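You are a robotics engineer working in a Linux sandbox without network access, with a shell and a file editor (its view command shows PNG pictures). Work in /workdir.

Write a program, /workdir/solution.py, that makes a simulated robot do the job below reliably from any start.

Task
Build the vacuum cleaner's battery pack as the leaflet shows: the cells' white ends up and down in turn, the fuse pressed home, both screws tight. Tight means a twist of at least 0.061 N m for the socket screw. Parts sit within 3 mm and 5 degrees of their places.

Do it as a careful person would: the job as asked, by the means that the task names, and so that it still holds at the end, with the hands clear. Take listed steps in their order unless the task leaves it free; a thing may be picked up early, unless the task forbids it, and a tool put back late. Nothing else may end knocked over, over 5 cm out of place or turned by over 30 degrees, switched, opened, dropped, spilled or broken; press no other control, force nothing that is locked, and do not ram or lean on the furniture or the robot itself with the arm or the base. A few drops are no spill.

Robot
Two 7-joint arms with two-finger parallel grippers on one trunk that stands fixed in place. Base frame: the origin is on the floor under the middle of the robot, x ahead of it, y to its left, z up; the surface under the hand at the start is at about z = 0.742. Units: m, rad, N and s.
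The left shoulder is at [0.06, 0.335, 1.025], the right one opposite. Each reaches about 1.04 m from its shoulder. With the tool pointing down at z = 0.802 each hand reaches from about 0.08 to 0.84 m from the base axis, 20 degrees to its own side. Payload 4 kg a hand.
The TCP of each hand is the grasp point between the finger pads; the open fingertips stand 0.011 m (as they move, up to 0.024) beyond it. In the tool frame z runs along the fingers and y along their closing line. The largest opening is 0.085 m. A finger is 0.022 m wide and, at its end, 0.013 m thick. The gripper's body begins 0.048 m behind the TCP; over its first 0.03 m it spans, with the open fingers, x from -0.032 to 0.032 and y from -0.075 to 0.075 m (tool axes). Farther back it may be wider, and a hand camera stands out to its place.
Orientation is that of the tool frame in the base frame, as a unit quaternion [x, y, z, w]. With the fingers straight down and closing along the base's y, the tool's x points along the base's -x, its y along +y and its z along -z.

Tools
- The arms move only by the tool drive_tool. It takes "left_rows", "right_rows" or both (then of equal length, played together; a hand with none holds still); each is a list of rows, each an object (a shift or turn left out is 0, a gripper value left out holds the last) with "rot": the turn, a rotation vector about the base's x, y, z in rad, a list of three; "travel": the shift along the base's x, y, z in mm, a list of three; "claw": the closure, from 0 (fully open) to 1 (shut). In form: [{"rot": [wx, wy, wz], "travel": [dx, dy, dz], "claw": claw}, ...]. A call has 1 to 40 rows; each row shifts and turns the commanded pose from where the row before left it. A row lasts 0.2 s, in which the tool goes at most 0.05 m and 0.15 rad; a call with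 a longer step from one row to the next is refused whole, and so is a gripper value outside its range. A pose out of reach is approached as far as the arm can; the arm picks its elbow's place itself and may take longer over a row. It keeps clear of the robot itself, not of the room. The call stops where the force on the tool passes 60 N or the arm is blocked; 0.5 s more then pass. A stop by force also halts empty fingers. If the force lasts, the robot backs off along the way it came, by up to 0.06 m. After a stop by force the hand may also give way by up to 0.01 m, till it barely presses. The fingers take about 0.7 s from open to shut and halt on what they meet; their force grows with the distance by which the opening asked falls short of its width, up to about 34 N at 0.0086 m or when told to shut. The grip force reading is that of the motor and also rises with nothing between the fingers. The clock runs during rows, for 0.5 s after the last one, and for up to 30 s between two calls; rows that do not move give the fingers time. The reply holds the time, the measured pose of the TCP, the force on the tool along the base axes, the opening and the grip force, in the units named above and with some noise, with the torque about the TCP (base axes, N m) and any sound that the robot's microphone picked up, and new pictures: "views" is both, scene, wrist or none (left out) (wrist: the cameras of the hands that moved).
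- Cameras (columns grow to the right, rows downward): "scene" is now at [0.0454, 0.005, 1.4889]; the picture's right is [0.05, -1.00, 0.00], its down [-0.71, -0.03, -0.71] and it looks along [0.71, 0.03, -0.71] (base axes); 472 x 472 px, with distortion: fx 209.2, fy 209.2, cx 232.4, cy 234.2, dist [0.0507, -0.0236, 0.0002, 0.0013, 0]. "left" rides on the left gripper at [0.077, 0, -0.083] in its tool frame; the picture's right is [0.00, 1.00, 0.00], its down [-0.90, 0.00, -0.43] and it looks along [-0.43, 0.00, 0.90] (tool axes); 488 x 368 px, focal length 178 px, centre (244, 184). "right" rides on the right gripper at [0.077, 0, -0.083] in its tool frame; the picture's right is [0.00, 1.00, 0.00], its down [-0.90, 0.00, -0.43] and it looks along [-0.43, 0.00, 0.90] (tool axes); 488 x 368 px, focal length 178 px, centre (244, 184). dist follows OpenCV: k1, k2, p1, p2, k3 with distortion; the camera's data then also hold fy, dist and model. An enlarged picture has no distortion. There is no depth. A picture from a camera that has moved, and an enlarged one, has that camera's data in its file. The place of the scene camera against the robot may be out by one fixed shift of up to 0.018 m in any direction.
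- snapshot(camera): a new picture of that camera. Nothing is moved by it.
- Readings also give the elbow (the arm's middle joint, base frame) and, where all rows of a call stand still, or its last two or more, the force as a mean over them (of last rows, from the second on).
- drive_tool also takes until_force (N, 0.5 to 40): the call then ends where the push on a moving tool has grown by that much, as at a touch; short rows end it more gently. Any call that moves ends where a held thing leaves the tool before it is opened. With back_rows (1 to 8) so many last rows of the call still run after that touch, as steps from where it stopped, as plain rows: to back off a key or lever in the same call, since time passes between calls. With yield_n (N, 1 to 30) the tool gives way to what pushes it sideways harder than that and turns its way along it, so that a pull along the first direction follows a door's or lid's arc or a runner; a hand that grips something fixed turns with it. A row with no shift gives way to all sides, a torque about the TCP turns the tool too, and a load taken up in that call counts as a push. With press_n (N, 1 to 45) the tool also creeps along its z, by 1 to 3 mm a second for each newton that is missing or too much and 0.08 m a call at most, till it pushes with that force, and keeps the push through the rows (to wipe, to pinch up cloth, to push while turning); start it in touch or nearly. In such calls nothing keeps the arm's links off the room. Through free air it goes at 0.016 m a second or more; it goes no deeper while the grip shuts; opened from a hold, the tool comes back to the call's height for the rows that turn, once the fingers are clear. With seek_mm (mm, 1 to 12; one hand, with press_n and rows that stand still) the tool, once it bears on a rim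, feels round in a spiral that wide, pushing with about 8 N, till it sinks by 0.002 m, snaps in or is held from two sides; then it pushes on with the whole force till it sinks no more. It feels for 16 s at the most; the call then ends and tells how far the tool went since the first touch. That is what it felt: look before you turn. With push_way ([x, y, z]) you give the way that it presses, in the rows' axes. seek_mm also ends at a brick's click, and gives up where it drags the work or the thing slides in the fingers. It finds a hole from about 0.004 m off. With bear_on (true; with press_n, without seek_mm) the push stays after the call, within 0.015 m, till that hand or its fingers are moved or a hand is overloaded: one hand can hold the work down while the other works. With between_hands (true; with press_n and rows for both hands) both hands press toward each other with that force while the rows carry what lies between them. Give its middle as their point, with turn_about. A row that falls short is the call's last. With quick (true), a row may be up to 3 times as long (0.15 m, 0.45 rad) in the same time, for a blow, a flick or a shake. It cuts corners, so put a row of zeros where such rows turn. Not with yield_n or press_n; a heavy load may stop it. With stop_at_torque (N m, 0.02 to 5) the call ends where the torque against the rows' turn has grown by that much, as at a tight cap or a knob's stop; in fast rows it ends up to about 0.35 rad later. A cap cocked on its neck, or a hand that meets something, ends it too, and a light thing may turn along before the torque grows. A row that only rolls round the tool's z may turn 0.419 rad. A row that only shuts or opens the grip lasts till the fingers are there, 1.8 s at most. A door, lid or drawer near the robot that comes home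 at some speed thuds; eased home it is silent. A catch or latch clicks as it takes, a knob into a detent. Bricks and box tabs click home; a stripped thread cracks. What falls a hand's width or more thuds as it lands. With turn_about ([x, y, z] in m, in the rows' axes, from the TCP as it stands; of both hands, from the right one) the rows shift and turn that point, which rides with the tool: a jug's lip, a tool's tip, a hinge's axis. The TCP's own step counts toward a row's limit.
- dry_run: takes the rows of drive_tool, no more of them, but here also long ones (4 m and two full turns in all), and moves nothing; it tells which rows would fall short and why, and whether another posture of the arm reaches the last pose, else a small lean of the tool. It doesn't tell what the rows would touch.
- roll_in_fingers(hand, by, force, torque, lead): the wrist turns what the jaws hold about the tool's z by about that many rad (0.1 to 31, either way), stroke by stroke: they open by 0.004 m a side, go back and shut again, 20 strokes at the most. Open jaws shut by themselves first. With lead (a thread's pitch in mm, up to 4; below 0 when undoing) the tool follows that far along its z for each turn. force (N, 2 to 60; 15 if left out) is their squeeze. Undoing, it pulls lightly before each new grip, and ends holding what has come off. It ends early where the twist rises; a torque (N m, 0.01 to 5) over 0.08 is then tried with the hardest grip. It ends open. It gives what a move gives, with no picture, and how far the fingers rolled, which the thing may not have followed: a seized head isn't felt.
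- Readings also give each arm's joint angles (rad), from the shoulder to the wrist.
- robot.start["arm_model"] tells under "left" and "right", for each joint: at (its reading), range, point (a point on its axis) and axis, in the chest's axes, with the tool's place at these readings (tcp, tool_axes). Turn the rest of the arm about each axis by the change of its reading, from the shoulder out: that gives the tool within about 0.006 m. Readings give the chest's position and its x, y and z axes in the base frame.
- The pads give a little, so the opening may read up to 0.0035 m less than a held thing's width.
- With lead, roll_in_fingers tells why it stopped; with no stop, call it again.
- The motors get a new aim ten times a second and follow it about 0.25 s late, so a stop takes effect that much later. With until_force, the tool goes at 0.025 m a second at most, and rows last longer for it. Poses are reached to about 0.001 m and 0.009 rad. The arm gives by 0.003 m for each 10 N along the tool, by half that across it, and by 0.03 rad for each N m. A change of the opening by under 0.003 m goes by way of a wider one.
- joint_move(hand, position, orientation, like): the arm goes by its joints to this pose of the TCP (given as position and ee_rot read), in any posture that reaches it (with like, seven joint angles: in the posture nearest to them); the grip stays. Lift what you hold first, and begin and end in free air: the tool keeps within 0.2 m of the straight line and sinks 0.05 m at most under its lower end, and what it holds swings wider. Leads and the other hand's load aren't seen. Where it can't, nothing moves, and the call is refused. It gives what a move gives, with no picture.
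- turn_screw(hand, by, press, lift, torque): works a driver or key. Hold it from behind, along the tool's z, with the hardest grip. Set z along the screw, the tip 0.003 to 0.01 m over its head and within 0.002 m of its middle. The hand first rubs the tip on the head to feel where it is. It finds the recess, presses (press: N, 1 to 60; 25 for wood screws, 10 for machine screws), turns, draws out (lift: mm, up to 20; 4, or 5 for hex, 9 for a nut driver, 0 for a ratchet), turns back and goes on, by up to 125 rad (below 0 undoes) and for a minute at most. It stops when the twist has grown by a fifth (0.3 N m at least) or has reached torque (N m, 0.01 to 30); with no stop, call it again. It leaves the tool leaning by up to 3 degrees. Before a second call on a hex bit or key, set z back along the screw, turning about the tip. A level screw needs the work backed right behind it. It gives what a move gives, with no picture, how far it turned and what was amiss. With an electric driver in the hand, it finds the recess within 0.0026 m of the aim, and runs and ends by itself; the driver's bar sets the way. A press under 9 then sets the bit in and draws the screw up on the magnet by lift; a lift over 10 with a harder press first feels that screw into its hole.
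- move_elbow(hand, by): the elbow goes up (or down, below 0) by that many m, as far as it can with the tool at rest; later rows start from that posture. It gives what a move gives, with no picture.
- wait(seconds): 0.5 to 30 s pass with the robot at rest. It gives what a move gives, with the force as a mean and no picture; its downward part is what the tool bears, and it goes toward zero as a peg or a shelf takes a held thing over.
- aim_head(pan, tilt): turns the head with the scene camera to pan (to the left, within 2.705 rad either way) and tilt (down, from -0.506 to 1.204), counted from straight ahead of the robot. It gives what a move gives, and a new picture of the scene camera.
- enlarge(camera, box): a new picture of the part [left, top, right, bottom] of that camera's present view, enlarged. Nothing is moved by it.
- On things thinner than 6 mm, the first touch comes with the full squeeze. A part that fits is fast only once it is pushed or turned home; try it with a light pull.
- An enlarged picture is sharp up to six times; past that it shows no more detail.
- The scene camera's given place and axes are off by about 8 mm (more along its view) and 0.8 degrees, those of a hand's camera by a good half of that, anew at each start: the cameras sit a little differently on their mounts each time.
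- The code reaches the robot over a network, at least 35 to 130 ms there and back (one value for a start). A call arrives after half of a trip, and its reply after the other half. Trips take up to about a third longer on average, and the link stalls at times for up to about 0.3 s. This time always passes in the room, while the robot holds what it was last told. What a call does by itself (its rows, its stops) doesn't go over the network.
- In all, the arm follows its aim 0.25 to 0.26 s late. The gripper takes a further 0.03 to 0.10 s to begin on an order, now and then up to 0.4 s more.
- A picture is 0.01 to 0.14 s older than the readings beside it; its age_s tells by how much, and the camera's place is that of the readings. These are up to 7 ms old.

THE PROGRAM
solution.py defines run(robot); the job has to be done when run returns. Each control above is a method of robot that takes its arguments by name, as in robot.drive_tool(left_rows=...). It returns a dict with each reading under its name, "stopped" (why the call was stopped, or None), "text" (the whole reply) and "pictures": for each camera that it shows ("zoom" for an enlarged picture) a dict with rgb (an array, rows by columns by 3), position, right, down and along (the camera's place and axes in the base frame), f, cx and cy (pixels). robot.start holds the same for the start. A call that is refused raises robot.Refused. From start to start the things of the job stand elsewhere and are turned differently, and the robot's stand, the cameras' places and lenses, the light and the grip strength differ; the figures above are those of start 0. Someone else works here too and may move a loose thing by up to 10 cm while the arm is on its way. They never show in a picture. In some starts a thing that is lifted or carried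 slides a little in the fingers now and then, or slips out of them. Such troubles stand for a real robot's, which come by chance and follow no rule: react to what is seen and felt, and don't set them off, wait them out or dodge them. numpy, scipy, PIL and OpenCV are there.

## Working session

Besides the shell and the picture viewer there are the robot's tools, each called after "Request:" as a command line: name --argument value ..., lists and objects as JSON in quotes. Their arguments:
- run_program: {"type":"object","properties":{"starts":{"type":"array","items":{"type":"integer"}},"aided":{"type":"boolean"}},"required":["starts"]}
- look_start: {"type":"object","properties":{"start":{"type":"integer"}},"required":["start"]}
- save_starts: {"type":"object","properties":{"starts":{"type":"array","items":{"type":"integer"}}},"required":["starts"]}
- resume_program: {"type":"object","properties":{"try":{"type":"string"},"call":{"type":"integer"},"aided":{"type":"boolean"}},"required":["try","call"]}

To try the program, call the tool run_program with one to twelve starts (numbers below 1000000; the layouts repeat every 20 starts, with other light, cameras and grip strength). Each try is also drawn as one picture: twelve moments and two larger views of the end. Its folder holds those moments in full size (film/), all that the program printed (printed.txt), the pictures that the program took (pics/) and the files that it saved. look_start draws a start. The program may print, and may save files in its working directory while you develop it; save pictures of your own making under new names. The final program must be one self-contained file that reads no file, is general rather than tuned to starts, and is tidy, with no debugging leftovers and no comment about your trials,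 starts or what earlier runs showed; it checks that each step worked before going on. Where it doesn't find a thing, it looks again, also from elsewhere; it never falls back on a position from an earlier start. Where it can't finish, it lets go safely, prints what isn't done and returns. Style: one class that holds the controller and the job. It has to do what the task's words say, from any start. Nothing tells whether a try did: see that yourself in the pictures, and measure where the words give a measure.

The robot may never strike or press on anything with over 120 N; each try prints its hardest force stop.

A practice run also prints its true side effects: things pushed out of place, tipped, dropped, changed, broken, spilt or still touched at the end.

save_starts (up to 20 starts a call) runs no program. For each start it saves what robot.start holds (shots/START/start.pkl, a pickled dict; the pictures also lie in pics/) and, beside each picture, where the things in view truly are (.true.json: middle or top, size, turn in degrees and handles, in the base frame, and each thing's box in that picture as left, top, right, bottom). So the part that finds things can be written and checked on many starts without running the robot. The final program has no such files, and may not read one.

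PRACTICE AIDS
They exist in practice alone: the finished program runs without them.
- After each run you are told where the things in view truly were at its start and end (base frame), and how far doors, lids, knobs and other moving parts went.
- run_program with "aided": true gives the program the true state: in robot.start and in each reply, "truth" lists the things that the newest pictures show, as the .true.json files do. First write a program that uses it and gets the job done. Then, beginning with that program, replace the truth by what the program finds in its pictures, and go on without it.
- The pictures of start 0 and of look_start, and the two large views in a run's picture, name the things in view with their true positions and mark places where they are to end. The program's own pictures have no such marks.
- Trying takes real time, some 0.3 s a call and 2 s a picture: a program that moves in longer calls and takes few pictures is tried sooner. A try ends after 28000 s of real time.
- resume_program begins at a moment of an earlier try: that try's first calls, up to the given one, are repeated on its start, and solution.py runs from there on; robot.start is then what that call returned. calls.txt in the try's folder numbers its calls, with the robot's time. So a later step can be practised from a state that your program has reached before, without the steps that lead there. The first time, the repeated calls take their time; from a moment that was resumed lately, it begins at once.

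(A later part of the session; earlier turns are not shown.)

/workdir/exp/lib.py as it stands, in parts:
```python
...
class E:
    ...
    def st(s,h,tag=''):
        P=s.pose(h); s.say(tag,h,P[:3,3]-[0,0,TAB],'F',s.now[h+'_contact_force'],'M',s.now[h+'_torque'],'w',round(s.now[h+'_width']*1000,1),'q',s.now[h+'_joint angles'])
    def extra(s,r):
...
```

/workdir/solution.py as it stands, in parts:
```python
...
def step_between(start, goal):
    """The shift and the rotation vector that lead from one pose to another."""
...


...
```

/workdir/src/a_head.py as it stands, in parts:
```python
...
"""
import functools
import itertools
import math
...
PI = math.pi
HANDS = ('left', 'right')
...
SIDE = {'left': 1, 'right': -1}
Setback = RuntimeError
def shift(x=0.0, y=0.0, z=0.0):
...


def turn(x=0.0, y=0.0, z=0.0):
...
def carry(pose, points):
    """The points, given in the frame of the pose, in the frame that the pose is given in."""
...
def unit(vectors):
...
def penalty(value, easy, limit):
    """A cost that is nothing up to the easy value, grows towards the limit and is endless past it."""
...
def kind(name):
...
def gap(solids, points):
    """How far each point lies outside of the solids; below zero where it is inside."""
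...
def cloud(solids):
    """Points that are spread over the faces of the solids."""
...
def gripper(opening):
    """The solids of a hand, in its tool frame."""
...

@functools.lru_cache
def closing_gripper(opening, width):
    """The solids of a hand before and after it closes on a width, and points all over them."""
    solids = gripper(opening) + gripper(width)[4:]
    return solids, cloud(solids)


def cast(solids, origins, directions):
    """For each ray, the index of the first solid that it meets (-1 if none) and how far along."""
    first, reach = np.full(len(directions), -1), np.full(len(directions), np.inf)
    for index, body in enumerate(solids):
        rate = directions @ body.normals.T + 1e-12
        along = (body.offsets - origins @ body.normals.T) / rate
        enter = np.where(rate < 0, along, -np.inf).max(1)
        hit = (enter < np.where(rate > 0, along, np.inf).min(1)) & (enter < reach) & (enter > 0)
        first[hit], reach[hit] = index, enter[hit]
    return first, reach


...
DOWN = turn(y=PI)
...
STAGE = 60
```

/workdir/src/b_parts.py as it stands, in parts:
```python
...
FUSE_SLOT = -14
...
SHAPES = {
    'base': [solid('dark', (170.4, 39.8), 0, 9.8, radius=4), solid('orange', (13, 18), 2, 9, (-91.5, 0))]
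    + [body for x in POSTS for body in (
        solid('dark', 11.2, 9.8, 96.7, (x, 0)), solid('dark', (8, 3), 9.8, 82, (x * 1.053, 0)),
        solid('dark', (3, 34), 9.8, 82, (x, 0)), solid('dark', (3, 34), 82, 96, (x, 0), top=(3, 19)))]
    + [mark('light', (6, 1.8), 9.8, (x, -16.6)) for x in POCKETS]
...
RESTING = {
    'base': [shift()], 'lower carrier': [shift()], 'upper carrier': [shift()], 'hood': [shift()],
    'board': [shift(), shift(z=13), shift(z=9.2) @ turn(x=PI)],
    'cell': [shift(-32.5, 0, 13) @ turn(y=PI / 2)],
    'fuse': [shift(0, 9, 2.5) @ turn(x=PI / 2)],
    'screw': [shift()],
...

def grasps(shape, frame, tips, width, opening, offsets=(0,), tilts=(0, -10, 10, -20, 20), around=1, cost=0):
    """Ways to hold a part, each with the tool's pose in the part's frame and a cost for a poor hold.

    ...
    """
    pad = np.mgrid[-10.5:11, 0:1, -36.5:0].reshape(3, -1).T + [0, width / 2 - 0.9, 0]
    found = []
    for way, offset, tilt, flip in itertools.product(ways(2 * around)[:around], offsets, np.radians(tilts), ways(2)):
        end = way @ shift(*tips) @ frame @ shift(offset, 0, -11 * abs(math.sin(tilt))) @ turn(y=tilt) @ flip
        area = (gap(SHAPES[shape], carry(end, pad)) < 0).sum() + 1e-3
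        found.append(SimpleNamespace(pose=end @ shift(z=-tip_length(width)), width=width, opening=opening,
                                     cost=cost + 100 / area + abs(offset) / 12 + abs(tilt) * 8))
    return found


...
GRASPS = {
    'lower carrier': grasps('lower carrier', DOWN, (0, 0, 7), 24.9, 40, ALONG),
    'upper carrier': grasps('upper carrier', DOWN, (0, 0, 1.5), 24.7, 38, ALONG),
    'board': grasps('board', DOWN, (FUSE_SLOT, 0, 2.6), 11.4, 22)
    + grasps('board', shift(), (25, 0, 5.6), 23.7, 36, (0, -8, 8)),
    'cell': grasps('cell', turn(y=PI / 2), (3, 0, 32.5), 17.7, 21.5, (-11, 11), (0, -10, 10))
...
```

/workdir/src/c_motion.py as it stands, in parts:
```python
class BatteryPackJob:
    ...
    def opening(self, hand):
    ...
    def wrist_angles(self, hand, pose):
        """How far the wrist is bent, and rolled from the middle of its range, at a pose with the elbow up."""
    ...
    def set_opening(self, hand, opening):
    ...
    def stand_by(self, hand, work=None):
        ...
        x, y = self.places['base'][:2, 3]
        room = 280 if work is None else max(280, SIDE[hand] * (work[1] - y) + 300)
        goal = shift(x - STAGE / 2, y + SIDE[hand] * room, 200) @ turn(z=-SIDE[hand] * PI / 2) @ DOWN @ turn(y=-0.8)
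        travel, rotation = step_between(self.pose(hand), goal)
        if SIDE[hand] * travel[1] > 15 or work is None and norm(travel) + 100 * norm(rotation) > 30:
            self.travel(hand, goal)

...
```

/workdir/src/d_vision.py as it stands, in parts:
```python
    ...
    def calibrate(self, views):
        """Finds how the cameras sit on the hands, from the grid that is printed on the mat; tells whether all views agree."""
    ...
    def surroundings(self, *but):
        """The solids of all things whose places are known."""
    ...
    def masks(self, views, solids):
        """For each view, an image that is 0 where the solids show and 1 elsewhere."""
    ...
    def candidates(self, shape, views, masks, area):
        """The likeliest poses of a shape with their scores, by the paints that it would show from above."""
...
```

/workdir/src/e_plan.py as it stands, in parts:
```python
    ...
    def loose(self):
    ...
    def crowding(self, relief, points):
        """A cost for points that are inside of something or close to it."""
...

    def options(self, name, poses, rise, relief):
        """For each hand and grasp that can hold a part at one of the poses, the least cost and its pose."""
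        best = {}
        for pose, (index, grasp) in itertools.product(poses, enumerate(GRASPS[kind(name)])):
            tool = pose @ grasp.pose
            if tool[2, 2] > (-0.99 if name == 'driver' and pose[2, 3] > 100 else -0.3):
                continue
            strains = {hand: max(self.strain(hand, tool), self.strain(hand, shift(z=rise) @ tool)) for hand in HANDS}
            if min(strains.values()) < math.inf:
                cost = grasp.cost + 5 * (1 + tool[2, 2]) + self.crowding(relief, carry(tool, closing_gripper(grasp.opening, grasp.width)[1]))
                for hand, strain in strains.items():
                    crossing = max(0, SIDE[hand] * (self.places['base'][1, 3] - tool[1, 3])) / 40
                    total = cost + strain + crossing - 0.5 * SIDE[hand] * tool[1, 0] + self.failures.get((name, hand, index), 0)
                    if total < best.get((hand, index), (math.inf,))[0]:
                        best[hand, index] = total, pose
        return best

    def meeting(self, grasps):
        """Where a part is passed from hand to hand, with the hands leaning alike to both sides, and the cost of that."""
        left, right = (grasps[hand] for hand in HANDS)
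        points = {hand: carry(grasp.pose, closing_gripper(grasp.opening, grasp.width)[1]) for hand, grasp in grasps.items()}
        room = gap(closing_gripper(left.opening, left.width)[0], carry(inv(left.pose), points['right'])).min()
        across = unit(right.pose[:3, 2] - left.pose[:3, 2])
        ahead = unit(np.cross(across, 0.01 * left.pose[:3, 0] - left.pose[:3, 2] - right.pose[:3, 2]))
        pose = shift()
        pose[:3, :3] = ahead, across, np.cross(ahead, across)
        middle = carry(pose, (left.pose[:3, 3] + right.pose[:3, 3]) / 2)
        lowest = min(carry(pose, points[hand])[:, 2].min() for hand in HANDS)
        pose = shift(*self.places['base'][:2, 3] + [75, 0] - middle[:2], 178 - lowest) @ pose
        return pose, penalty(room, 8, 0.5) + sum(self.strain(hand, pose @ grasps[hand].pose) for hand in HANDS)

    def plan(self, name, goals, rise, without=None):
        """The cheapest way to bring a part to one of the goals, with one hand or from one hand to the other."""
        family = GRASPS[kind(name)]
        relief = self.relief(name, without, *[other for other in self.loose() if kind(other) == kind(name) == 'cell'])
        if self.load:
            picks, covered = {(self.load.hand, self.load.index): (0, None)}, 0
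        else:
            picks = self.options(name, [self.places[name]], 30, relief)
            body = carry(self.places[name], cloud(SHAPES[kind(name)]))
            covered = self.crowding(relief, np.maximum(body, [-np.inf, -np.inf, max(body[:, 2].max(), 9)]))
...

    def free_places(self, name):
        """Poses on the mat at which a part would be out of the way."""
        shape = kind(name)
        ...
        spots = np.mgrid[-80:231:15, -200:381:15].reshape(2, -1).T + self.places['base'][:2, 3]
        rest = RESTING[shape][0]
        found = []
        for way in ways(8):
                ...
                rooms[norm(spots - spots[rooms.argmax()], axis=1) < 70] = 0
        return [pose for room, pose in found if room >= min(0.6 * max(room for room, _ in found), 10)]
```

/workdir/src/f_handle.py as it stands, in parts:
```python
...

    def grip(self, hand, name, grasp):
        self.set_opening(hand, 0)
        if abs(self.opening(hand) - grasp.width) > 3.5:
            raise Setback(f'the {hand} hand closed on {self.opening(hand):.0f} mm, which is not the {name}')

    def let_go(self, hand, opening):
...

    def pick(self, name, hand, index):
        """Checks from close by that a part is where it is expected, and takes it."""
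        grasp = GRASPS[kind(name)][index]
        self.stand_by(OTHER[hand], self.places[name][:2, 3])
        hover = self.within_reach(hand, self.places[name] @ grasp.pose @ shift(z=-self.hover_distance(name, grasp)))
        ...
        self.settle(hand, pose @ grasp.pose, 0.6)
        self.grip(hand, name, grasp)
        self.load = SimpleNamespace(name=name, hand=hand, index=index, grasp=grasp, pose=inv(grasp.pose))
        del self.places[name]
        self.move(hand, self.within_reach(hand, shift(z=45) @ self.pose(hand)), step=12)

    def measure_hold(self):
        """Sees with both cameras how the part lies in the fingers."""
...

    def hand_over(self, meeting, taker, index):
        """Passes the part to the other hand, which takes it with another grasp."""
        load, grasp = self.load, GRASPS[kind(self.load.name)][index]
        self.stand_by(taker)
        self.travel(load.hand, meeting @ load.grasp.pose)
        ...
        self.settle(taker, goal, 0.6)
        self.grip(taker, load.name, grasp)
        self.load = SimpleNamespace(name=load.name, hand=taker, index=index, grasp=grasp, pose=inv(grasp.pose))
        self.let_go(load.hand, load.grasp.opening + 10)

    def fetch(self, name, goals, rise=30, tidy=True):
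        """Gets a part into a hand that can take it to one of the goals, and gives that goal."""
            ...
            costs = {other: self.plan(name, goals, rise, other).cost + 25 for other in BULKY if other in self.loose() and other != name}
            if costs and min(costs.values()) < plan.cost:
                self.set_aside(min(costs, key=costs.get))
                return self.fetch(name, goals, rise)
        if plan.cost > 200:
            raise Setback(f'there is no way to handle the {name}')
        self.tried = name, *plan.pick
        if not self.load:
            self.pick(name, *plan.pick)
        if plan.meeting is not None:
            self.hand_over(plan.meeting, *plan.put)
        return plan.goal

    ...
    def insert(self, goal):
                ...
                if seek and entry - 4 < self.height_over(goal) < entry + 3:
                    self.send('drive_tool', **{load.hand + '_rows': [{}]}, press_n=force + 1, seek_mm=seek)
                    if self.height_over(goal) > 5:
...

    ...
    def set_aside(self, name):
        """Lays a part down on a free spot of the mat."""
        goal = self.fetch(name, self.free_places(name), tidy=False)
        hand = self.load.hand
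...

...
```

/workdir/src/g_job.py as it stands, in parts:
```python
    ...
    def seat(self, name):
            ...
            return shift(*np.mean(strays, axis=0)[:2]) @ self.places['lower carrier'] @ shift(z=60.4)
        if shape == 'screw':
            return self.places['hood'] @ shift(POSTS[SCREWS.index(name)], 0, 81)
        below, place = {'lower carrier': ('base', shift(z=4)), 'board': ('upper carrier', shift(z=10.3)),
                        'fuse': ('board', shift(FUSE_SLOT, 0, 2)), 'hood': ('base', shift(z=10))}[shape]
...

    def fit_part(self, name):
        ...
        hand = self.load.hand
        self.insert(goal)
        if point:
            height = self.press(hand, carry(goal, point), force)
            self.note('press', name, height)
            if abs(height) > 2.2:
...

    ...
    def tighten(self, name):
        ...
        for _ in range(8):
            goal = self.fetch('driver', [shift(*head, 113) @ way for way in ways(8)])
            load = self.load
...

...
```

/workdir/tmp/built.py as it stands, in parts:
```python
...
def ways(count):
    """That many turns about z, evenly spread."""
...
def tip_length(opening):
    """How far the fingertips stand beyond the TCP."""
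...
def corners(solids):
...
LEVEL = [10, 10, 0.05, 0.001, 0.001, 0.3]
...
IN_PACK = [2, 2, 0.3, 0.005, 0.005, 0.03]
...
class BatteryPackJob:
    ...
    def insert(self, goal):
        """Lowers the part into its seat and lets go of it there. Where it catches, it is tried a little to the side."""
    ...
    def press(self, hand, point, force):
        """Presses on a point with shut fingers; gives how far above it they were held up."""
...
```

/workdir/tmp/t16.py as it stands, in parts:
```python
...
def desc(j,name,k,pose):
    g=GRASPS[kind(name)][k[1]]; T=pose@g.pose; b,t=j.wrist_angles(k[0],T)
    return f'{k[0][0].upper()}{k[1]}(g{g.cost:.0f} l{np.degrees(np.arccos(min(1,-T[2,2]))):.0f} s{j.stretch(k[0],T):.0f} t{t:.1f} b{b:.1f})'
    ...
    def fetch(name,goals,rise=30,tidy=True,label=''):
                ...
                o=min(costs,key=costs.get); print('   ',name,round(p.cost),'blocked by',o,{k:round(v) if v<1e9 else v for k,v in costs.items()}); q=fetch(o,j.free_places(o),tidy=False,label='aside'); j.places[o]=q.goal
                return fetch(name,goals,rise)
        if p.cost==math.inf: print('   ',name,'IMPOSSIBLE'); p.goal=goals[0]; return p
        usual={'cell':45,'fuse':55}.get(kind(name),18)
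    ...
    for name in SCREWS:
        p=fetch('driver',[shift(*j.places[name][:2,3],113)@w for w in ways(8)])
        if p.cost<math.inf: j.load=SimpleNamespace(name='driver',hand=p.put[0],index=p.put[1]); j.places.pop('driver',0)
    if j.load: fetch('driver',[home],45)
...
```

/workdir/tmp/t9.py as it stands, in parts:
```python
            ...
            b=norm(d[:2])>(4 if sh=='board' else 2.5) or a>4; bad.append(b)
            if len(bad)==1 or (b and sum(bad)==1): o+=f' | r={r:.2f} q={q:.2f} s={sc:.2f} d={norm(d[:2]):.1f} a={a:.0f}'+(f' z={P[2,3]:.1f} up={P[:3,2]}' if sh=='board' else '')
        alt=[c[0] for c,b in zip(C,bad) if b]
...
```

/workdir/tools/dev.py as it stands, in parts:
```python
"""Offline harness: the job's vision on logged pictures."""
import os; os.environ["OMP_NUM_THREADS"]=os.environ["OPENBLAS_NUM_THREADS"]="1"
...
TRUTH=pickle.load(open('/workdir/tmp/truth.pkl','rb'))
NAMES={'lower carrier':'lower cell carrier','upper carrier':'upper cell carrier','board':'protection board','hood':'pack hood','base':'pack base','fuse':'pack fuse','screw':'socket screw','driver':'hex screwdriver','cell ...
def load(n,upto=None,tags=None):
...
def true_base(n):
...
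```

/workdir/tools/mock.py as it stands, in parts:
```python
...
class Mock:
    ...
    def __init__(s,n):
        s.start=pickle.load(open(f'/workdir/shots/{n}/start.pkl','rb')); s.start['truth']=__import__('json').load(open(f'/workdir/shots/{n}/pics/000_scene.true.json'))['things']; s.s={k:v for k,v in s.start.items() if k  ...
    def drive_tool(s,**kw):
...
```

```bash
cd /workdir && python - <<'E'
p='src/c_motion.py'; s=open(p).read()
s=s.replace('''        room = 280 if work is None else max(280, SIDE[hand] * (work[1] - y) + 300)
        goal = shift(x - STAGE / 2, y + SIDE[hand] * room, 200) @ turn(z=-SIDE[hand] * PI / 2) @ DOWN @ turn(y=-0.8)
''','''        room = 245 if work is None else max(245, SIDE[hand] * (work[1] - y) + 260)
        goal = shift(x - STAGE / 2, y + SIDE[hand] * room, 290) @ turn(z=-SIDE[hand] * PI / 2) @ DOWN @ turn(y=-0.75)
''')
open(p,'w').write(s)
p='src/e_plan.py'; s=open(p).read()
a=s.index("    def options("); b=s.index("    def free_places(")
s=s[:a]+'''    def options(self, name, poses, rise, relief):
        """For each hand and grasp that can hold a part at one of the poses, the cheapest of these."""
        best = {}
        for pose, (index, grasp) in itertools.product(poses, enumerate(GRASPS[kind(name)])):
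            tool = pose @ grasp.pose
            turning_a_screw = name == 'driver' and pose[2, 3] > 100
            strains = {hand: max(self.strain(hand, tool), self.strain(hand, shift(z=rise) @ tool)) for hand in HANDS}
            if tool[2, 2] > (-0.99 if turning_a_screw else -0.3) or min(strains.values()) == math.inf:
                continue
            shared = grasp.cost + 5 * (1 + tool[2, 2]) + self.crowding(relief, carry(tool, grasp.points))
            for hand, strain in strains.items():
                crossing = max(0, SIDE[hand] * (self.places['base'][1, 3] - tool[1, 3])) / 40
                cost = shared + strain + crossing - SIDE[hand] * tool[1, 0] / 2 + self.failures.get((name, hand, index), 0)
                if cost < getattr(best.get((hand, index)), 'cost', math.inf):
                    best[hand, index] = SimpleNamespace(cost=cost, hand=hand, index=index, grasp=grasp, pose=pose,
                                                        twist=self.wrist_angles(hand, tool)[1])
        return list(best.values())

    def meeting(self, pick, put):
        """Where a part is passed from hand to hand, with the hands leaning alike to both sides, and the cost of that."""
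        left, right = (option.grasp for option in sorted((pick, put), key=lambda option: option.hand))
        across = unit(right.pose[:3, 2] - left.pose[:3, 2])
        ahead = unit(np.cross(across, 0.01 * left.pose[:3, 0] - left.pose[:3, 2] - right.pose[:3, 2]))
        pose = shift()
        pose[:3, :3] = ahead, across, np.cross(ahead, across)
        middle = carry(pose, (left.pose[:3, 3] + right.pose[:3, 3]) / 2)
        lowest = min(carry(pose @ grasp.pose, grasp.points)[:, 2].min() for grasp in (left, right))
        pose = shift(*self.places['base'][:2, 3] + [75, 0] - middle[:2], 178 - lowest) @ pose
        cost = penalty(gap(left.solids, carry(inv(left.pose) @ right.pose, right.points)).min(), 8, 0.5)
        for option in (pick, put):
            tool = pose @ option.grasp.pose
            cost += self.strain(option.hand, tool) + abs(self.wrist_angles(option.hand, tool)[1] - option.twist) / 2
        return pose, cost

    def plan(self, name, goals, rise, without=None):
        """The cheapest way to bring a part to one of the goals, with one hand or from one hand to the other."""
        relief = self.relief(name, without, *[other for other in self.loose() if kind(other) == kind(name) == 'cell'])
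        if self.load:
            picks, covered = [self.load.option], -self.load.option.cost
        else:
            picks = self.options(name, [self.places[name]], 30, relief)
            body = carry(self.places[name], cloud(SHAPES[kind(name)]))
            body[:, 2] = max(body[:, 2].max(), 9)
            covered = self.crowding(relief, body)
        best = SimpleNamespace(cost=math.inf)
        pairs = [(covered + pick.cost + put.cost + 25 * (pick.hand != put.hand), pick, put)
                 for pick, put in itertools.product(picks, self.options(name, goals, rise, relief))
                 if pick.hand != put.hand or pick.index == put.index]
        for cost, pick, put in sorted(pairs, key=lambda pair: pair[0])[:400]:
            if cost < best.cost:
                meeting, extra = self.meeting(pick, put) if pick.hand != put.hand else (None, abs(pick.twist - put.twist) / 2)
                if cost + extra < best.cost:
                    best = SimpleNamespace(cost=cost + extra, pick=pick, put=put, meeting=meeting)
        return best

'''+s[b:]
open(p,'w').write(s)

p='src/a_head.py'; s=open(p).read()
a=s.index("@functools.lru_cache"); b=s.index("def cast(")
s=s[:a]+s[b:]; s=s.replace("import functools\n","")
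open(p,'w').write(s)
p='src/b_parts.py'; s=open(p).read()
s=s.replace("    found = []\n    for way, offset","    solids = gripper(opening) + gripper(width)[4:]\n    points, found = cloud(solids), []\n    for way, offset")
s=s.replace('''width=width, opening=opening,
                                     cost=''','''width=width, opening=opening,
                                     solids=solids, points=points, cost=''')
open(p,'w').write(s)

p='src/f_handle.py'; s=open(p).read()
s=s.replace('''    def grip(self, hand, name, grasp):
        self.set_opening(hand, 0)
        if abs(self.opening(hand) - grasp.width) > 3.5:
            raise Setback(f'the {hand} hand closed on {self.opening(hand):.0f} mm, which is not the {name}')
''','''    def grip(self, name, option):
        """Closes a hand on a part, which becomes the load."""
        hand, grasp = option.hand, option.grasp
        self.set_opening(hand, 0)
        if abs(self.opening(hand) - grasp.width) > 3.5:
            raise Setback(f'the {hand} hand closed on {self.opening(hand):.0f} mm, which is not the {name}')
        self.load = SimpleNamespace(name=name, hand=hand, grasp=grasp, option=option, pose=inv(grasp.pose))
''')
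s=s.replace("def pick(self, name, hand, index):","def pick(self, name, option):").replace("        grasp = GRASPS[kind(name)][index]\n","        hand, grasp = option.hand, option.grasp\n")
s=s.replace('''        self.grip(hand, name, grasp)
        self.load = SimpleNamespace(name=name, hand=hand, index=index, grasp=grasp, pose=inv(grasp.pose))
''','''        self.grip(name, option)
''')
s=s.replace("def hand_over(self, meeting, taker, index):","def hand_over(self, meeting, option):").replace("        load, grasp = self.load, GRASPS[kind(self.load.name)][index]\n","        load, taker, grasp = self.load, option.hand, option.grasp\n")
s=s.replace('''        self.grip(taker, load.name, grasp)
        self.load = SimpleNamespace(name=load.name, hand=taker, index=index, grasp=grasp, pose=inv(grasp.pose))
''','''        self.grip(load.name, option)
''')
s=s.replace("self.tried = name, *plan.pick","self.tried = name, plan.pick.hand, plan.pick.index").replace("self.pick(name, *plan.pick)","self.pick(name, plan.pick)").replace("self.hand_over(plan.meeting, *plan.put)","self.hand_over(plan.meeting, plan.put)").replace("return plan.goal","return plan.put.pose")
open(p,'w').write(s)
p='tmp/t16.py'; s=open(p).read()
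s=s.replace("g=GRASPS[kind(name)][k[1]]; T=pose@g.pose; b,t=j.wrist_angles(k[0],T)","g=k.grasp; k=(k.hand,k.index); T=pose@g.pose; b,t=j.wrist_angles(k[0],T)").replace("p.goal=goals[0]","p.put=SimpleNamespace(pose=goals[0])").replace("p.goal","p.put.pose").replace("q.goal","q.put.pose").replace("hand=p.put[0],index=p.put[1]","option=p.put")
open(p,'w').write(s)
E
time timeout 570 python tmp/t16.py "range(20)"
```

```text
layout 0
    driver IMPOSSIBLE
    t 7
layout 1
    board 185 blocked by hood {'hood': 28}
    hood aside 1 L1(g0 l0 s685 t1.6 b1.3) L1(g0 l0 s466 t1.7 b0.7)  [-35. 280.]
    t 9
layout 2
    fuse 66 blocked by hood {'hood': 63}
    hood aside 0 L0(g0 l0 s549 t2.1 b0.9) L0(g0 l0 s345 t1.8 b0.5)  [-65. 265.]
    t 10
layout 3
    upper carrier  184 L20(g2 l0 s398 t-1.0 b0.5) L20(g2 l0 s456 t2.1 b0.7)  
    t 7
layout 4
    t 8
layout 5
    t 7
layout 6
    lower carrier  19 L52(g6 l10 s295 t0.8 b0.3) L52(g6 l10 s435 t-0.9 b0.6)  
    board  31 L10(g2 l0 s342 t1.2 b0.3) R3(g2 l10 s582 t0.8 b0.9) via L10(g2 l85 s485 t0.5 b1.7)R3(g2 l85 s489 t-0.6 b1.3) 
    fuse 219 blocked by hood {'hood': 61}
    hood aside -1 L1(g0 l0 s578 t1.4 b1.0) L1(g0 l0 s349 t1.3 b0.5)  [-65. 265.]
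    driver IMPOSSIBLE
    t 10
layout 7
    fuse 221 blocked by hood {'hood': 65}
    hood aside -1 L1(g0 l0 s576 t1.6 b1.0) L1(g0 l0 s340 t1.5 b0.5)  [-65. 265.]
    t 10
layout 8
    fuse 220 blocked by hood {'hood': 63}
    hood aside -1 L0(g0 l0 s594 t1.8 b1.0) L0(g0 l0 s387 t1.6 b0.6)  [-65. 265.]
    t 10
layout 9
    lower carrier 183 blocked by hood {'hood': 26, 'board': 208, 'upper carrier': 208}
    hood aside 0 L0(g0 l0 s467 t2.2 b0.7) L0(g0 l0 s688 t1.8 b1.3)  [175.  70.]
    fuse  208 R26(g7 l20 s665 t0.2 b0.8) R26(g7 l70 s466 t0.3 b1.1)  
    driver  38 R20(g8 l70 s523 t-0.5 b1.2) L7(g0 l0 s575 t1.9 b1.3) via R20(g8 l35 s635 t-1.7 b1.1)L7(g0 l35 s594 t1.4 b1.2) 
    driver  39 held R20(g8 l70 s523 t-0.5 b1.2) via L7(g0 l35 s594 t1.4 b1.2)R20(g8 l35 s635 t-1.7 b1.1) 
    t 10
layout 10
    lower carrier 183 blocked by hood {'hood': 26, 'board': 208, 'upper carrier': 208}
    hood aside -1 L1(g0 l0 s503 t1.8 b0.8) L1(g0 l0 s476 t1.8 b0.8)  [115. 220.]
    t 10
layout 11
    lower carrier 203 blocked by board {'hood': 228, 'board': 30, 'upper carrier': 228}
    board aside 5 L5(g2 l10 s312 t0.4 b0.4) L5(g2 l10 s552 t1.6 b0.8)  [205.  85.]
    fuse  208 R26(g7 l20 s612 t1.7 b0.9) R26(g7 l70 s435 t0.2 b1.2)  
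    t 11
layout 12
    fuse  221 L1(g5 l0 s509 t1.8 b0.7) R57(g1 l0 s575 t-2.4 b1.0) via L1(g5 l45 s482 t-2.1 b1.0)R57(g1 l45 s506 t0.4 b0.9) 
    t 9
layout 13
    lower carrier 201 blocked by board {'hood': 226, 'board': 31, 'upper carrier': 226}
    board aside 4 L1(g1 l15 s376 t1.1 b0.7) L1(g1 l0 s594 t-0.0 b0.9)  [160. -80.]
    upper carrier 190 blocked by hood {'hood': 33, 'board': 215}
    hood aside -1 L0(g0 l0 s430 t1.9 b0.7) L0(g0 l0 s302 t1.6 b0.4)  [ -5. 310.]
    t 10
layout 14
    board  29 L2(g2 l10 s686 t0.6 b1.4) L2(g2 l10 s573 t-0.8 b1.1)  
    screw 1  22 L47(g7 l20 s447 t1.9 b0.5) L47(g7 l20 s556 t2.3 b1.2)  
    t 7
layout 15
    lower carrier 183 blocked by board {'hood': 208, 'board': 26, 'upper carrier': 208}
    board aside 2 L1(g1 l10 s459 t-0.4 b0.7) L1(g1 l0 s670 t1.2 b1.2)  [190. 130.]
    upper carrier  23 L66(g7 l20 s449 t1.0 b0.7) L66(g7 l20 s498 t1.7 b0.7)  
    fuse  219 R0(g5 l0 s489 t-0.2 b0.7) L56(g1 l0 s585 t2.3 b1.0) via R0(g5 l45 s530 t-1.1 b1.1)L56(g1 l45 s548 t-0.3 b1.0) 
    t 10
layout 16
    driver IMPOSSIBLE
    t 7
layout 17
    t 11
layout 18
    t 7
layout 19
    board  18 L8(g5 l15 s554 t-2.2 b0.9) L8(g5 l20 s468 t-1.7 b0.7)  
    screw 1  19 R43(g5 l10 s534 t-1.7 b0.8) R43(g5 l10 s683 t-1.5 b1.3)  
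    driver  39 R20(g8 l70 s405 t-0.1 b1.1) L7(g0 l0 s533 t1.9 b1.2) via R20(g8 l35 s592 t-1.7 b1.0)L7(g0 l35 s547 t1.3 b1.1) 
    driver  39 held R20(g8 l70 s405 t-0.1 b1.1) via L7(g0 l35 s547 t1.3 b1.1)R20(g8 l35 s592 t-1.7 b1.0) 
    t 8
real	2m57.670s
user	2m54.982s
sys	0m2.534s
```

```bash
cd /workdir && python - <<'E'
p='src/b_parts.py'; s=open(p).read()
a=s.index("def grasps(")
s=s[:a]+'''def grasps(shape, frame, tips, width, opening, offsets=(0,), tilts=(0, -10, 10, -20, 20), skews=(0,), around=1, cost=0):
    """Ways to hold a part, each with the tool's pose in the part's frame and a cost for a poor hold.

    The frame gives the tool's axes, and the fingertips reach to the point tips. The tool may move from there along
    its x, tilt about its closing line and stand at several angles around the part's z. It may also come in askew,
    to keep clear of something beside the part, which then squares up between the pads.
    """
    pad = np.mgrid[-10.5:11, 0:1, -36.5:0].reshape(3, -1).T + [0, width / 2 - 0.9, 0]
    solids = gripper(opening) + gripper(width)[4:]
    points, back, found = cloud(solids), shift(z=-tip_length(width)), []
    for way, offset, tilt, skew, flip in itertools.product(
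            ways(2 * around)[:around], offsets, np.radians(tilts), np.radians(skews), ways(2)):
        end = way @ shift(*tips) @ frame @ shift(offset, 0, -11 * abs(math.sin(tilt))) @ turn(y=tilt) @ flip
        area = (gap(SHAPES[shape], carry(end, pad)) < 0).sum() + 1e-3
        found.append(SimpleNamespace(
            pose=end @ back, entry=end @ turn(x=skew) @ back, width=width, opening=opening, solids=solids, points=points,
            cost=cost + 100 / area + abs(offset) / 12 + 8 * abs(tilt) + 50 * abs(skew)))
    return found


ALONG = (0, -15, 15, -30, 30, -45, 45)
SIDEWAYS = turn(y=PI / 2)
GRASPS = {
    'lower carrier': grasps('lower carrier', DOWN, (0, 0, 7), 24.9, 38, ALONG)
    + grasps('lower carrier', DOWN, (0, 0, 7), 24.9, 36, ALONG, (0,), (-10, 10)),
    'upper carrier': grasps('upper carrier', DOWN, (0, 0, 1.5), 24.7, 38, ALONG)
    + grasps('upper carrier', DOWN, (0, 0, 4), 24.7, 32, ALONG, (0,), (-7, 7)),
    'board': grasps('board', DOWN, (FUSE_SLOT, 0, 2.6), 11.4, 22)
    + grasps('board', DOWN, (FUSE_SLOT, 0, 3.5), 11.4, 20, tilts=(0,), skews=(-7, 7))
    + grasps('board', shift(), (25, 0, 5.6), 23.7, 34, (0, -8, 8)),
    'cell': grasps('cell', SIDEWAYS, (3, 0, 32.5), 17.7, 21.5, (-11, 11), (0, -10, 10))
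    + grasps('cell', DOWN, (0, 0, 43), 17.7, 32, tilts=(0,)) + grasps('cell', shift(), (0, 0, 22), 17.7, 32, tilts=(0,)),
    'fuse': grasps('fuse', turn(z=-PI / 2) @ SIDEWAYS, (0, -1.7, 0), 18.5, 28, (0, -6, -12, -18), (0, -5, 5, -10, 10, -20, 20))
    + grasps('fuse', turn(x=PI / 2), (0, -1.8, 8.85), 17.7, 27, tilts=(0,), cost=3)
    + grasps('fuse', DOWN, (0, 0, 12), 4.8, 16, tilts=(0,)),
    'hood': grasps('hood', DOWN, (0, 0, 62), 39.8, 56, (0, -20, 20, -40, 40), skews=(0, -7, 7)),
    'screw': grasps('screw', DOWN, (0, 0, 10), 8.4, 19, around=6),
    'driver': grasps('driver', DOWN, (0, 0, 90), 23, 42, tilts=(0,), around=4)
    + grasps('driver', DOWN, (0, 0, 103), 23, 42, tilts=(0,), around=4, cost=1)
    + grasps('driver', SIDEWAYS, (8, 0, 80), 23, 42, tilts=(20, 30), around=4, cost=5),
}
'''
open(p,'w').write(s)
p='src/e_plan.py'; s=open(p).read()
s=s.replace("def options(self, name, poses, rise, relief):","def options(self, name, poses, rise, relief, picking=False):")
s=s.replace("            tool = pose @ grasp.pose\n            turning","            tool = pose @ (grasp.entry if picking else grasp.pose)\n            turning")
s=s.replace("self.options(name, [self.places[name]], 30, relief)","self.options(name, [self.places[name]], 30, relief, picking=True)")
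s=s.replace("        return [pose for room, pose in found if room >= min(0.6 * max(room for room, _ in found), 10)]","        return [pose for _, pose in sorted(found, key=lambda entry: -entry[0])[:12]]")
s=s.replace("        rest = RESTING[shape][0]\n","        upright = (self.pose(self.load.hand) @ self.load.pose if self.load else self.places[name])[2, :3]\n        rest = max(RESTING[shape], key=lambda pose: pose[2, :3] @ upright)\n")
open(p,'w').write(s)
p='src/f_handle.py'; s=open(p).read()
a=s.index("    def pick("); b=s.index("    def measure_hold")
s=s[:a]+s[a:b].replace("grasp.pose","grasp.entry")+s[b:]
s=s.replace('''            if costs and min(costs.values()) < plan.cost:
                self.set_aside(min(costs, key=costs.get))
                return self.fetch(name, goals, rise)
''','''            if name != 'driver':
                costs[name] = self.plan(name, self.free_places(name), 30).cost + 62
            if costs and min(costs.values()) < plan.cost:
                self.set_aside(min(costs, key=costs.get))
                return self.fetch(name, goals, rise, tidy - 1)
''').replace("rise=30, tidy=True","rise=30, tidy=2").replace("tidy=False","tidy=0")
s=s.replace("press_n=force + 1, seek_mm=seek)","press_n=force + 1, seek_mm=seek, push_way=[0, 0, -1])")
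open(p,'w').write(s)
p='src/g_job.py'; s=open(p).read()
s=s.replace("for way in ways(8)])","for way in ways(8)], 3)")
open(p,'w').write(s)
p='tmp/t16.py'; s=open(p).read()
s=s.replace("            if costs and min","            if name!='driver': costs[name]=j.plan(name,j.free_places(name),30).cost+62\n            if costs and min").replace("return fetch(name,goals,rise)","return fetch(name,goals,rise,tidy-1)").replace("tidy=True","tidy=2").replace("for w in ways(8)])","for w in ways(8)],3,label='x'*(n in(0,6,9,16,19)))").replace("T=pose@g.pose","T=pose@g.pose")
open(p,'w').write(s)
E
time timeout 570 python tmp/t16.py "[0,3,6,9,11,12,13,15,16,19]"
```

```text
layout 0
    driver x 0 R6(g0 l0 s674 t-2.4 b1.3) R6(g0 l0 s631 t-2.1 b1.4)  [  0. -75.]
    driver x 5 held R6(g0 l0 s718 t-2.3 b1.7)  [ 0. 75.]
    t 7
layout 3
    upper carrier  19 R71(g7 l0 s546 t0.5 b0.8) R71(g7 l0 s597 t-2.4 b1.0)  
    t 10
layout 6
    lower carrier  20 L52(g6 l10 s295 t0.8 b0.3) L52(g6 l10 s435 t-0.9 b0.6)  
    board  31 L14(g2 l0 s342 t1.2 b0.3) R3(g2 l10 s582 t0.8 b0.9) via L14(g2 l85 s485 t0.5 b1.7)R3(g2 l85 s489 t-0.6 b1.3) 
    fuse 219 blocked by hood {'hood': 61, 'fuse': 70}
    hood aside -1 L1(g0 l0 s578 t1.4 b1.0) L1(g0 l0 s349 t1.3 b0.5)  [-65. 265.]
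    driver x 0 R6(g0 l0 s552 t-2.0 b1.0) R6(g0 l0 s620 t-2.4 b1.3)  [  0. -75.]
    driver IMPOSSIBLE
    t 21
layout 9
    lower carrier 183 blocked by hood {'hood': 26, 'board': 208, 'upper carrier': 208, 'lower carrier': 63}
    hood aside 0 L0(g0 l0 s467 t2.2 b0.7) L0(g0 l0 s688 t1.8 b1.3)  [175.  70.]
    fuse 208 blocked by fuse {'hood': 226, 'fuse': 86}
    fuse aside 24 L26(g7 l20 s698 t1.3 b1.1) L26(g7 l20 s663 t1.8 b1.2)  [175. 304.]
    driver x 39 R28(g8 l70 s523 t-0.5 b1.2) L15(g1 l0 s575 t1.9 b1.3) via R28(g8 l35 s635 t-1.7 b1.1)L15(g1 l35 s594 t1.4 b1.2) [ 0. 75.]
    driver x 3 held L15(g1 l0 s632 t2.1 b1.4)  [  0. -75.]
    driver  39 held R28(g8 l70 s523 t-0.5 b1.2) via L15(g1 l35 s594 t1.4 b1.2)R28(g8 l35 s635 t-1.7 b1.1) 
    t 30
layout 11
    lower carrier 203 blocked by board {'hood': 228, 'board': 30, 'upper carrier': 228, 'lower carrier': 262}
    board aside 5 L5(g2 l10 s312 t0.4 b0.4) L5(g2 l10 s552 t1.6 b0.8)  [205.  85.]
    fuse 208 blocked by fuse {'hood': 233, 'fuse': 74}
    fuse aside 12 L56(g4 l0 s448 t1.0 b0.6) L56(g4 l0 s297 t0.6 b0.2)  [-56. 301.]
    t 23
layout 12
    fuse 221 blocked by fuse {'hood': 246, 'fuse': 75}
    fuse aside 13 R56(g4 l0 s624 t2.1 b1.0) R56(g4 l0 s670 t-2.1 b1.2)  [199. -50.]
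    t 20
layout 13
    lower carrier 195 blocked by board {'hood': 220, 'board': 31, 'upper carrier': 220, 'lower carrier': 256}
    board aside 4 L1(g1 l15 s376 t1.1 b0.7) L1(g1 l0 s594 t-0.0 b0.9)  [160. -80.]
    upper carrier 190 blocked by hood {'hood': 33, 'board': 215, 'upper carrier': 246}
    hood aside -1 L0(g0 l0 s430 t1.9 b0.7) L0(g0 l0 s302 t1.6 b0.4)  [ -5. 310.]
    t 26
layout 15
    lower carrier 183 blocked by board {'hood': 208, 'board': 26, 'upper carrier': 208, 'lower carrier': 245}
    board aside 2 L1(g1 l10 s459 t-0.4 b0.7) L1(g1 l0 s670 t1.2 b1.2)  [190. 130.]
    upper carrier  23 L66(g7 l20 s449 t1.0 b0.7) L66(g7 l20 s498 t1.7 b0.7)  
    fuse 219 blocked by fuse {'hood': 244, 'fuse': 75}
    fuse aside 13 L56(g4 l0 s687 t-0.5 b1.2) L56(g4 l0 s397 t1.8 b0.5)  [-59. 295.]
    t 24
layout 16
    driver x 0 R6(g0 l0 s590 t-2.1 b1.1) R6(g0 l0 s620 t-2.4 b1.3)  [  0. -75.]
    driver IMPOSSIBLE
    t 10
layout 19
    board  18 L8(g5 l15 s554 t-2.2 b0.9) L8(g5 l20 s468 t-1.7 b0.7)  
    screw 1  19 R43(g5 l10 s534 t-1.7 b0.8) R43(g5 l10 s683 t-1.5 b1.3)  
    driver x 6 R1(g0 l0 s699 t-2.1 b1.4) R1(g0 l0 s720 t-1.7 b1.7)  [ 0. 75.]
    driver x 0 held R1(g0 l0 s622 t-2.3 b1.3)  [  0. -75.]
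    t 8
real	3m0.885s
user	2m58.707s
sys	0m1.676s
```

```bash
cd /workdir && df -h . | tail -1 && du -sh runs && python - <<'E'
p='src/g_job.py'; s=open(p).read()
s=s.replace('''        self.insert(goal)
        if point:
            height = self.press(hand, carry(goal, point), force)''','''        self.insert(goal)
        self.places[name] = shift(z=-3 * (shape == 'screw')) @ seat
        if point:
            height = self.press(hand, carry(seat, point), force)''').replace('''        if shape == 'screw':
            self.places[name] = shift(z=-3) @ goal
''','')
open(p,'w').write(s)
E
cat > tools/z_dev.py <<'E'


# ======== development only ========
import pickle, time, sys, traceback
np.set_printoptions(precision=1, suppress=True, linewidth=200)
TRUE_NAMES={'lower carrier':'lower cell carrier','upper carrier':'upper cell carrier','board':'protection board','hood':'pack hood','base':'pack base','fuse':'pack fuse','screw':'socket screw','driver':'hex screwdriver','cell':'pack cell'}
class Done(BaseException): pass
class Dev(BatteryPackJob):
    def __init__(s, robot):
        super().__init__(robot); s.n=0; s.f=open('log.txt','w'); s.pics=[]; s.fits=[]; s.truth=[]; s.t0=time.time(); s.opts={}; exec(OPTS,s.opts)
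    def note(s,*a):
        print(f'[{s.n} t={s.readings["time_s"]:.0f} r={time.time()-s.t0:.0f}]',*[round(float(x),2) if isinstance(x,float) else x for x in a],file=s.f,flush=True)
    def send(s,control,**kw):
        s.n+=1
        try: r=super().send(control,**kw)
        except Exception as e: s.note('  EXC',control,sys._getframe(1).f_code.co_name,e); raise
        if 'truth' in r and control=='enlarge':
            t=r['truth']; s.truth+=t['things'] if isinstance(t,dict) else t
        if control=='wait': s.truth=[]
        lines=[l for l in r['text'].split('\n') if not any(l.startswith(k+':') for k in s.readings) and l.strip() and not l.startswith(('chest','head','truth','left_','right_'))]
        if control!='enlarge' and (lines or r['stopped']) and 'as much as was asked' not in (r['stopped'] or '') or 'heard' in r['text'] or 'sound' in r['text']: s.note('  TEXT',control,r['stopped'],' | '.join(lines)[:400])
        return r
    def develop(s,hand,picture):
        v=super().develop(hand,picture); v.id=len(s.pics)
        s.pics.append(dict(hand=hand,picture=dict(picture,rgb=cv2.imencode('.png',picture['rgb'])[1]),readings={k:x for k,x in s.readings.items() if k not in('pictures','text','truth','arm_model')},errors={h:list(e) for h,e in s.reading_errors.items()}))
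        return v
    def versus(s,shape,pose):
        c=carry(pose,corners(SHAPES[shape])); m=(c.min(0)+c.max(0))/2
        T=[x for x in s.truth if x['name']==TRUE_NAMES.get(shape)]
        if not T: return ''
        x=min(T,key=lambda x:norm(np.array(x['centre'])*1000-s.origin-m)); l=corners(SHAPES[shape]); m=carry(pose,(l.min(0)+l.max(0))/2)
        return f"err {m-(np.array(x['centre'])*1000-s.origin)} foot {c[:,2].min()-x['foot_top_z'][0]*1000+742:.1f} tilt {np.degrees(np.arccos(min(1,abs(pose[2,2])))):.1f}/{x['tilt']}"
    def fit(s,shape,pose,views,others,slack,pivot=None,span=8.0):
        P,q=super().fit(shape,pose,views,others,slack,pivot,span); who=sys._getframe(1).f_code.co_name
        if who!='find':
            ref=pivot if pivot is not None else shift(*carry(pose,SHAPES[shape][0].corners.mean(0))); D=inv(ref)@P@inv(pose)@ref
            s.note('  fit',len(s.fits),who,shape,f'q={q:.2f}','d',D[:3,3],np.degrees(Rotation.from_matrix(D[:3,:3]).as_rotvec()),s.versus(shape,P))
            s.fits.append(dict(who=who,shape=shape,pose=pose,views=[v.id for v in views],places=dict(s.places),slack=slack,pivot=pivot,span=span,result=P,q=q,truth=list(s.truth),mounts=dict(s.mounts)))
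        return P,q
    def find(s,name,views,area,*a):
        r=super().find(name,views,area,*a); s.note('  find',name,[round(float(q),2) for _,q in r[:4]],r[0][0][:3,3],s.versus(kind(name),r[0][0]) if len(views)==2 else ''); return r
    def plan(s,name,*a,**k):
        p=super().plan(name,*a,**k)
        s.note('  plan',name,p.cost,*([p.pick.hand,p.pick.index,p.put.hand,p.put.index] if p.cost<1e9 else []),a[2:]); return p
    def feel(s,hand,goal,force=8,step=5):
        r=super().feel(hand,goal,force,step); d=step_between(goal,s.pose(hand))[0]
        if r or step<4: s.note('  feel',sys._getframe(1).f_code.co_name,r,d,s.readings[hand+'_contact_force'])
        return r
    def grip(s,name,option):
        try: super().grip(name,option)
        finally: s.note('  grip',name,option.hand,s.opening(option.hand),s.readings[option.hand+'_contact_force'])
    def height_over(s,goal):
        h=super().height_over(goal)
        if h!=getattr(s,'lasth',0): s.note('  over',h)
        s.lasth=h; return h
    def set_aside(s,name): s.note('ASIDE',name); return super().set_aside(name)
    def recover(s,name): s.note('RECOVER',name); return super().recover(name)
    def attempt(s,step,name,part):
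        if name in s.opts.get('skip',[]) or step.__name__ in s.opts.get('skip',[]): return
        s.note('STEP',step.__name__,name); r=super().attempt(step,name,part); s.save()
        if (step.__name__,name)==s.opts.get('last'): raise Done
        return r
    def save(s): pickle.dump(dict(pics=s.pics,fits=s.fits,hues=s.hues,places=s.places,clutter=getattr(s,'clutter',None)),open('log.pkl','wb'))
def run(robot):
    j=Dev(robot)
    try: j.run()
    except Done: pass
    except Exception: traceback.print_exc(); traceback.print_exc(file=j.f)
    j.note('END'); j.save(); print('calls',j.n,'pictures',len(j.pics),'sim',j.readings['time_s'],'real',round(time.time()-j.t0))
E
cat > tools/build.sh <<'E'
#!/bin/bash
# build.sh 'opts' -> dev build; build.sh final -> plain
cd /workdir
if [ "$1" = final ]; then cat src/*.py > solution.py; else (cat src/*.py; echo; echo "OPTS='''$1 '''"; cat tools/z_dev.py) > solution.py; fi
python -m pyflakes solution.py 2>/dev/null; python -c "import ast;ast.parse(open('solution.py').read())"
E
chmod +x tools/build.sh
cat > tmp/t17.py <<'E'
exec(open('/workdir/tools/dev.py').read())
for n in eval(sys.argv[1]):
    j,V,L=load(n,tags=['survey']); vs=V['survey']; j.places={}; b=true_base(n)
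    area=np.array([450,50])+np.array([[-220,-300],[220,300]])
    C=j.candidates('jig',vs[6:],j.masks(vs[6:],[]),area); j.places={'base':C[0][1]}
    ok=j.calibrate(vs); jig,q=j.fit('jig',j.places['base'],vs,[],LEVEL,span=12); j.places['jig']=jig
    r=[j.fit('base',jig@w,vs,j.surroundings('base'),IN_PACK,span=2) for w in ways(2)]; B=max(r,key=lambda x:x[1])[0]
    print(n,[round(c[0],2) for c in C[:2]],(C[0][1]-b)[:2,3],ok,round(q,2),(jig-b)[:3,3],[round(x[1],2) for x in r],(B-b)[:3,3],np.degrees(step_between(b,B)[1]),flush=True)
E
time timeout 570 python tmp/t17.py "[0,3,6,9,13,16]"
```

```text
/dev/vda        252G  2.3G   79G   3% /
864M	runs
0 [np.float64(0.3), np.float64(0.15)] [-1. -3.] True 0.64 [-1.05  0.87  0.11] [np.float64(0.31), np.float64(0.65)] [-0.27  0.45  0.38] [-0.19 -0.06  0.01]
3 [np.float64(0.27), np.float64(0.13)] [-3. -1.] True 0.63 [-0.97 -0.65  0.04] [np.float64(0.29), np.float64(0.68)] [-0.2  -0.82  0.12] [-0.11 -0.01  0.01]
6 [np.float64(0.35), np.float64(0.16)] [ 3. -5.] True 0.69 [-0.41  0.05  0.09] [np.float64(0.3), np.float64(0.67)] [ 0.25 -0.35  0.13] [-0.07 -0.12 -0.03]
9 [np.float64(0.35), np.float64(0.16)] [ 1. -1.] True 0.64 [-0.7   0.41  0.06] [np.float64(0.3), np.float64(0.66)] [0.05 0.16 0.42] [-0.19 -0.21  0.  ]
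13 [np.float64(0.3), np.float64(0.14)] [ 3. -7.] True 0.66 [-0.29  0.03  0.15] [np.float64(0.32), np.float64(0.65)] [ 0.39 -0.07  0.39] [-0.01 -0.1  -0.04]
16 [np.float64(0.22), np.float64(0.11)] [-1.  3.] True 0.63 [-0.77  0.2  -0.02] [np.float64(0.3), np.float64(0.66)] [-0.13  0.13  0.25] [-0.12 -0.02  0.13]
real	1m33.227s
user	1m31.912s
sys	0m0.848s
```

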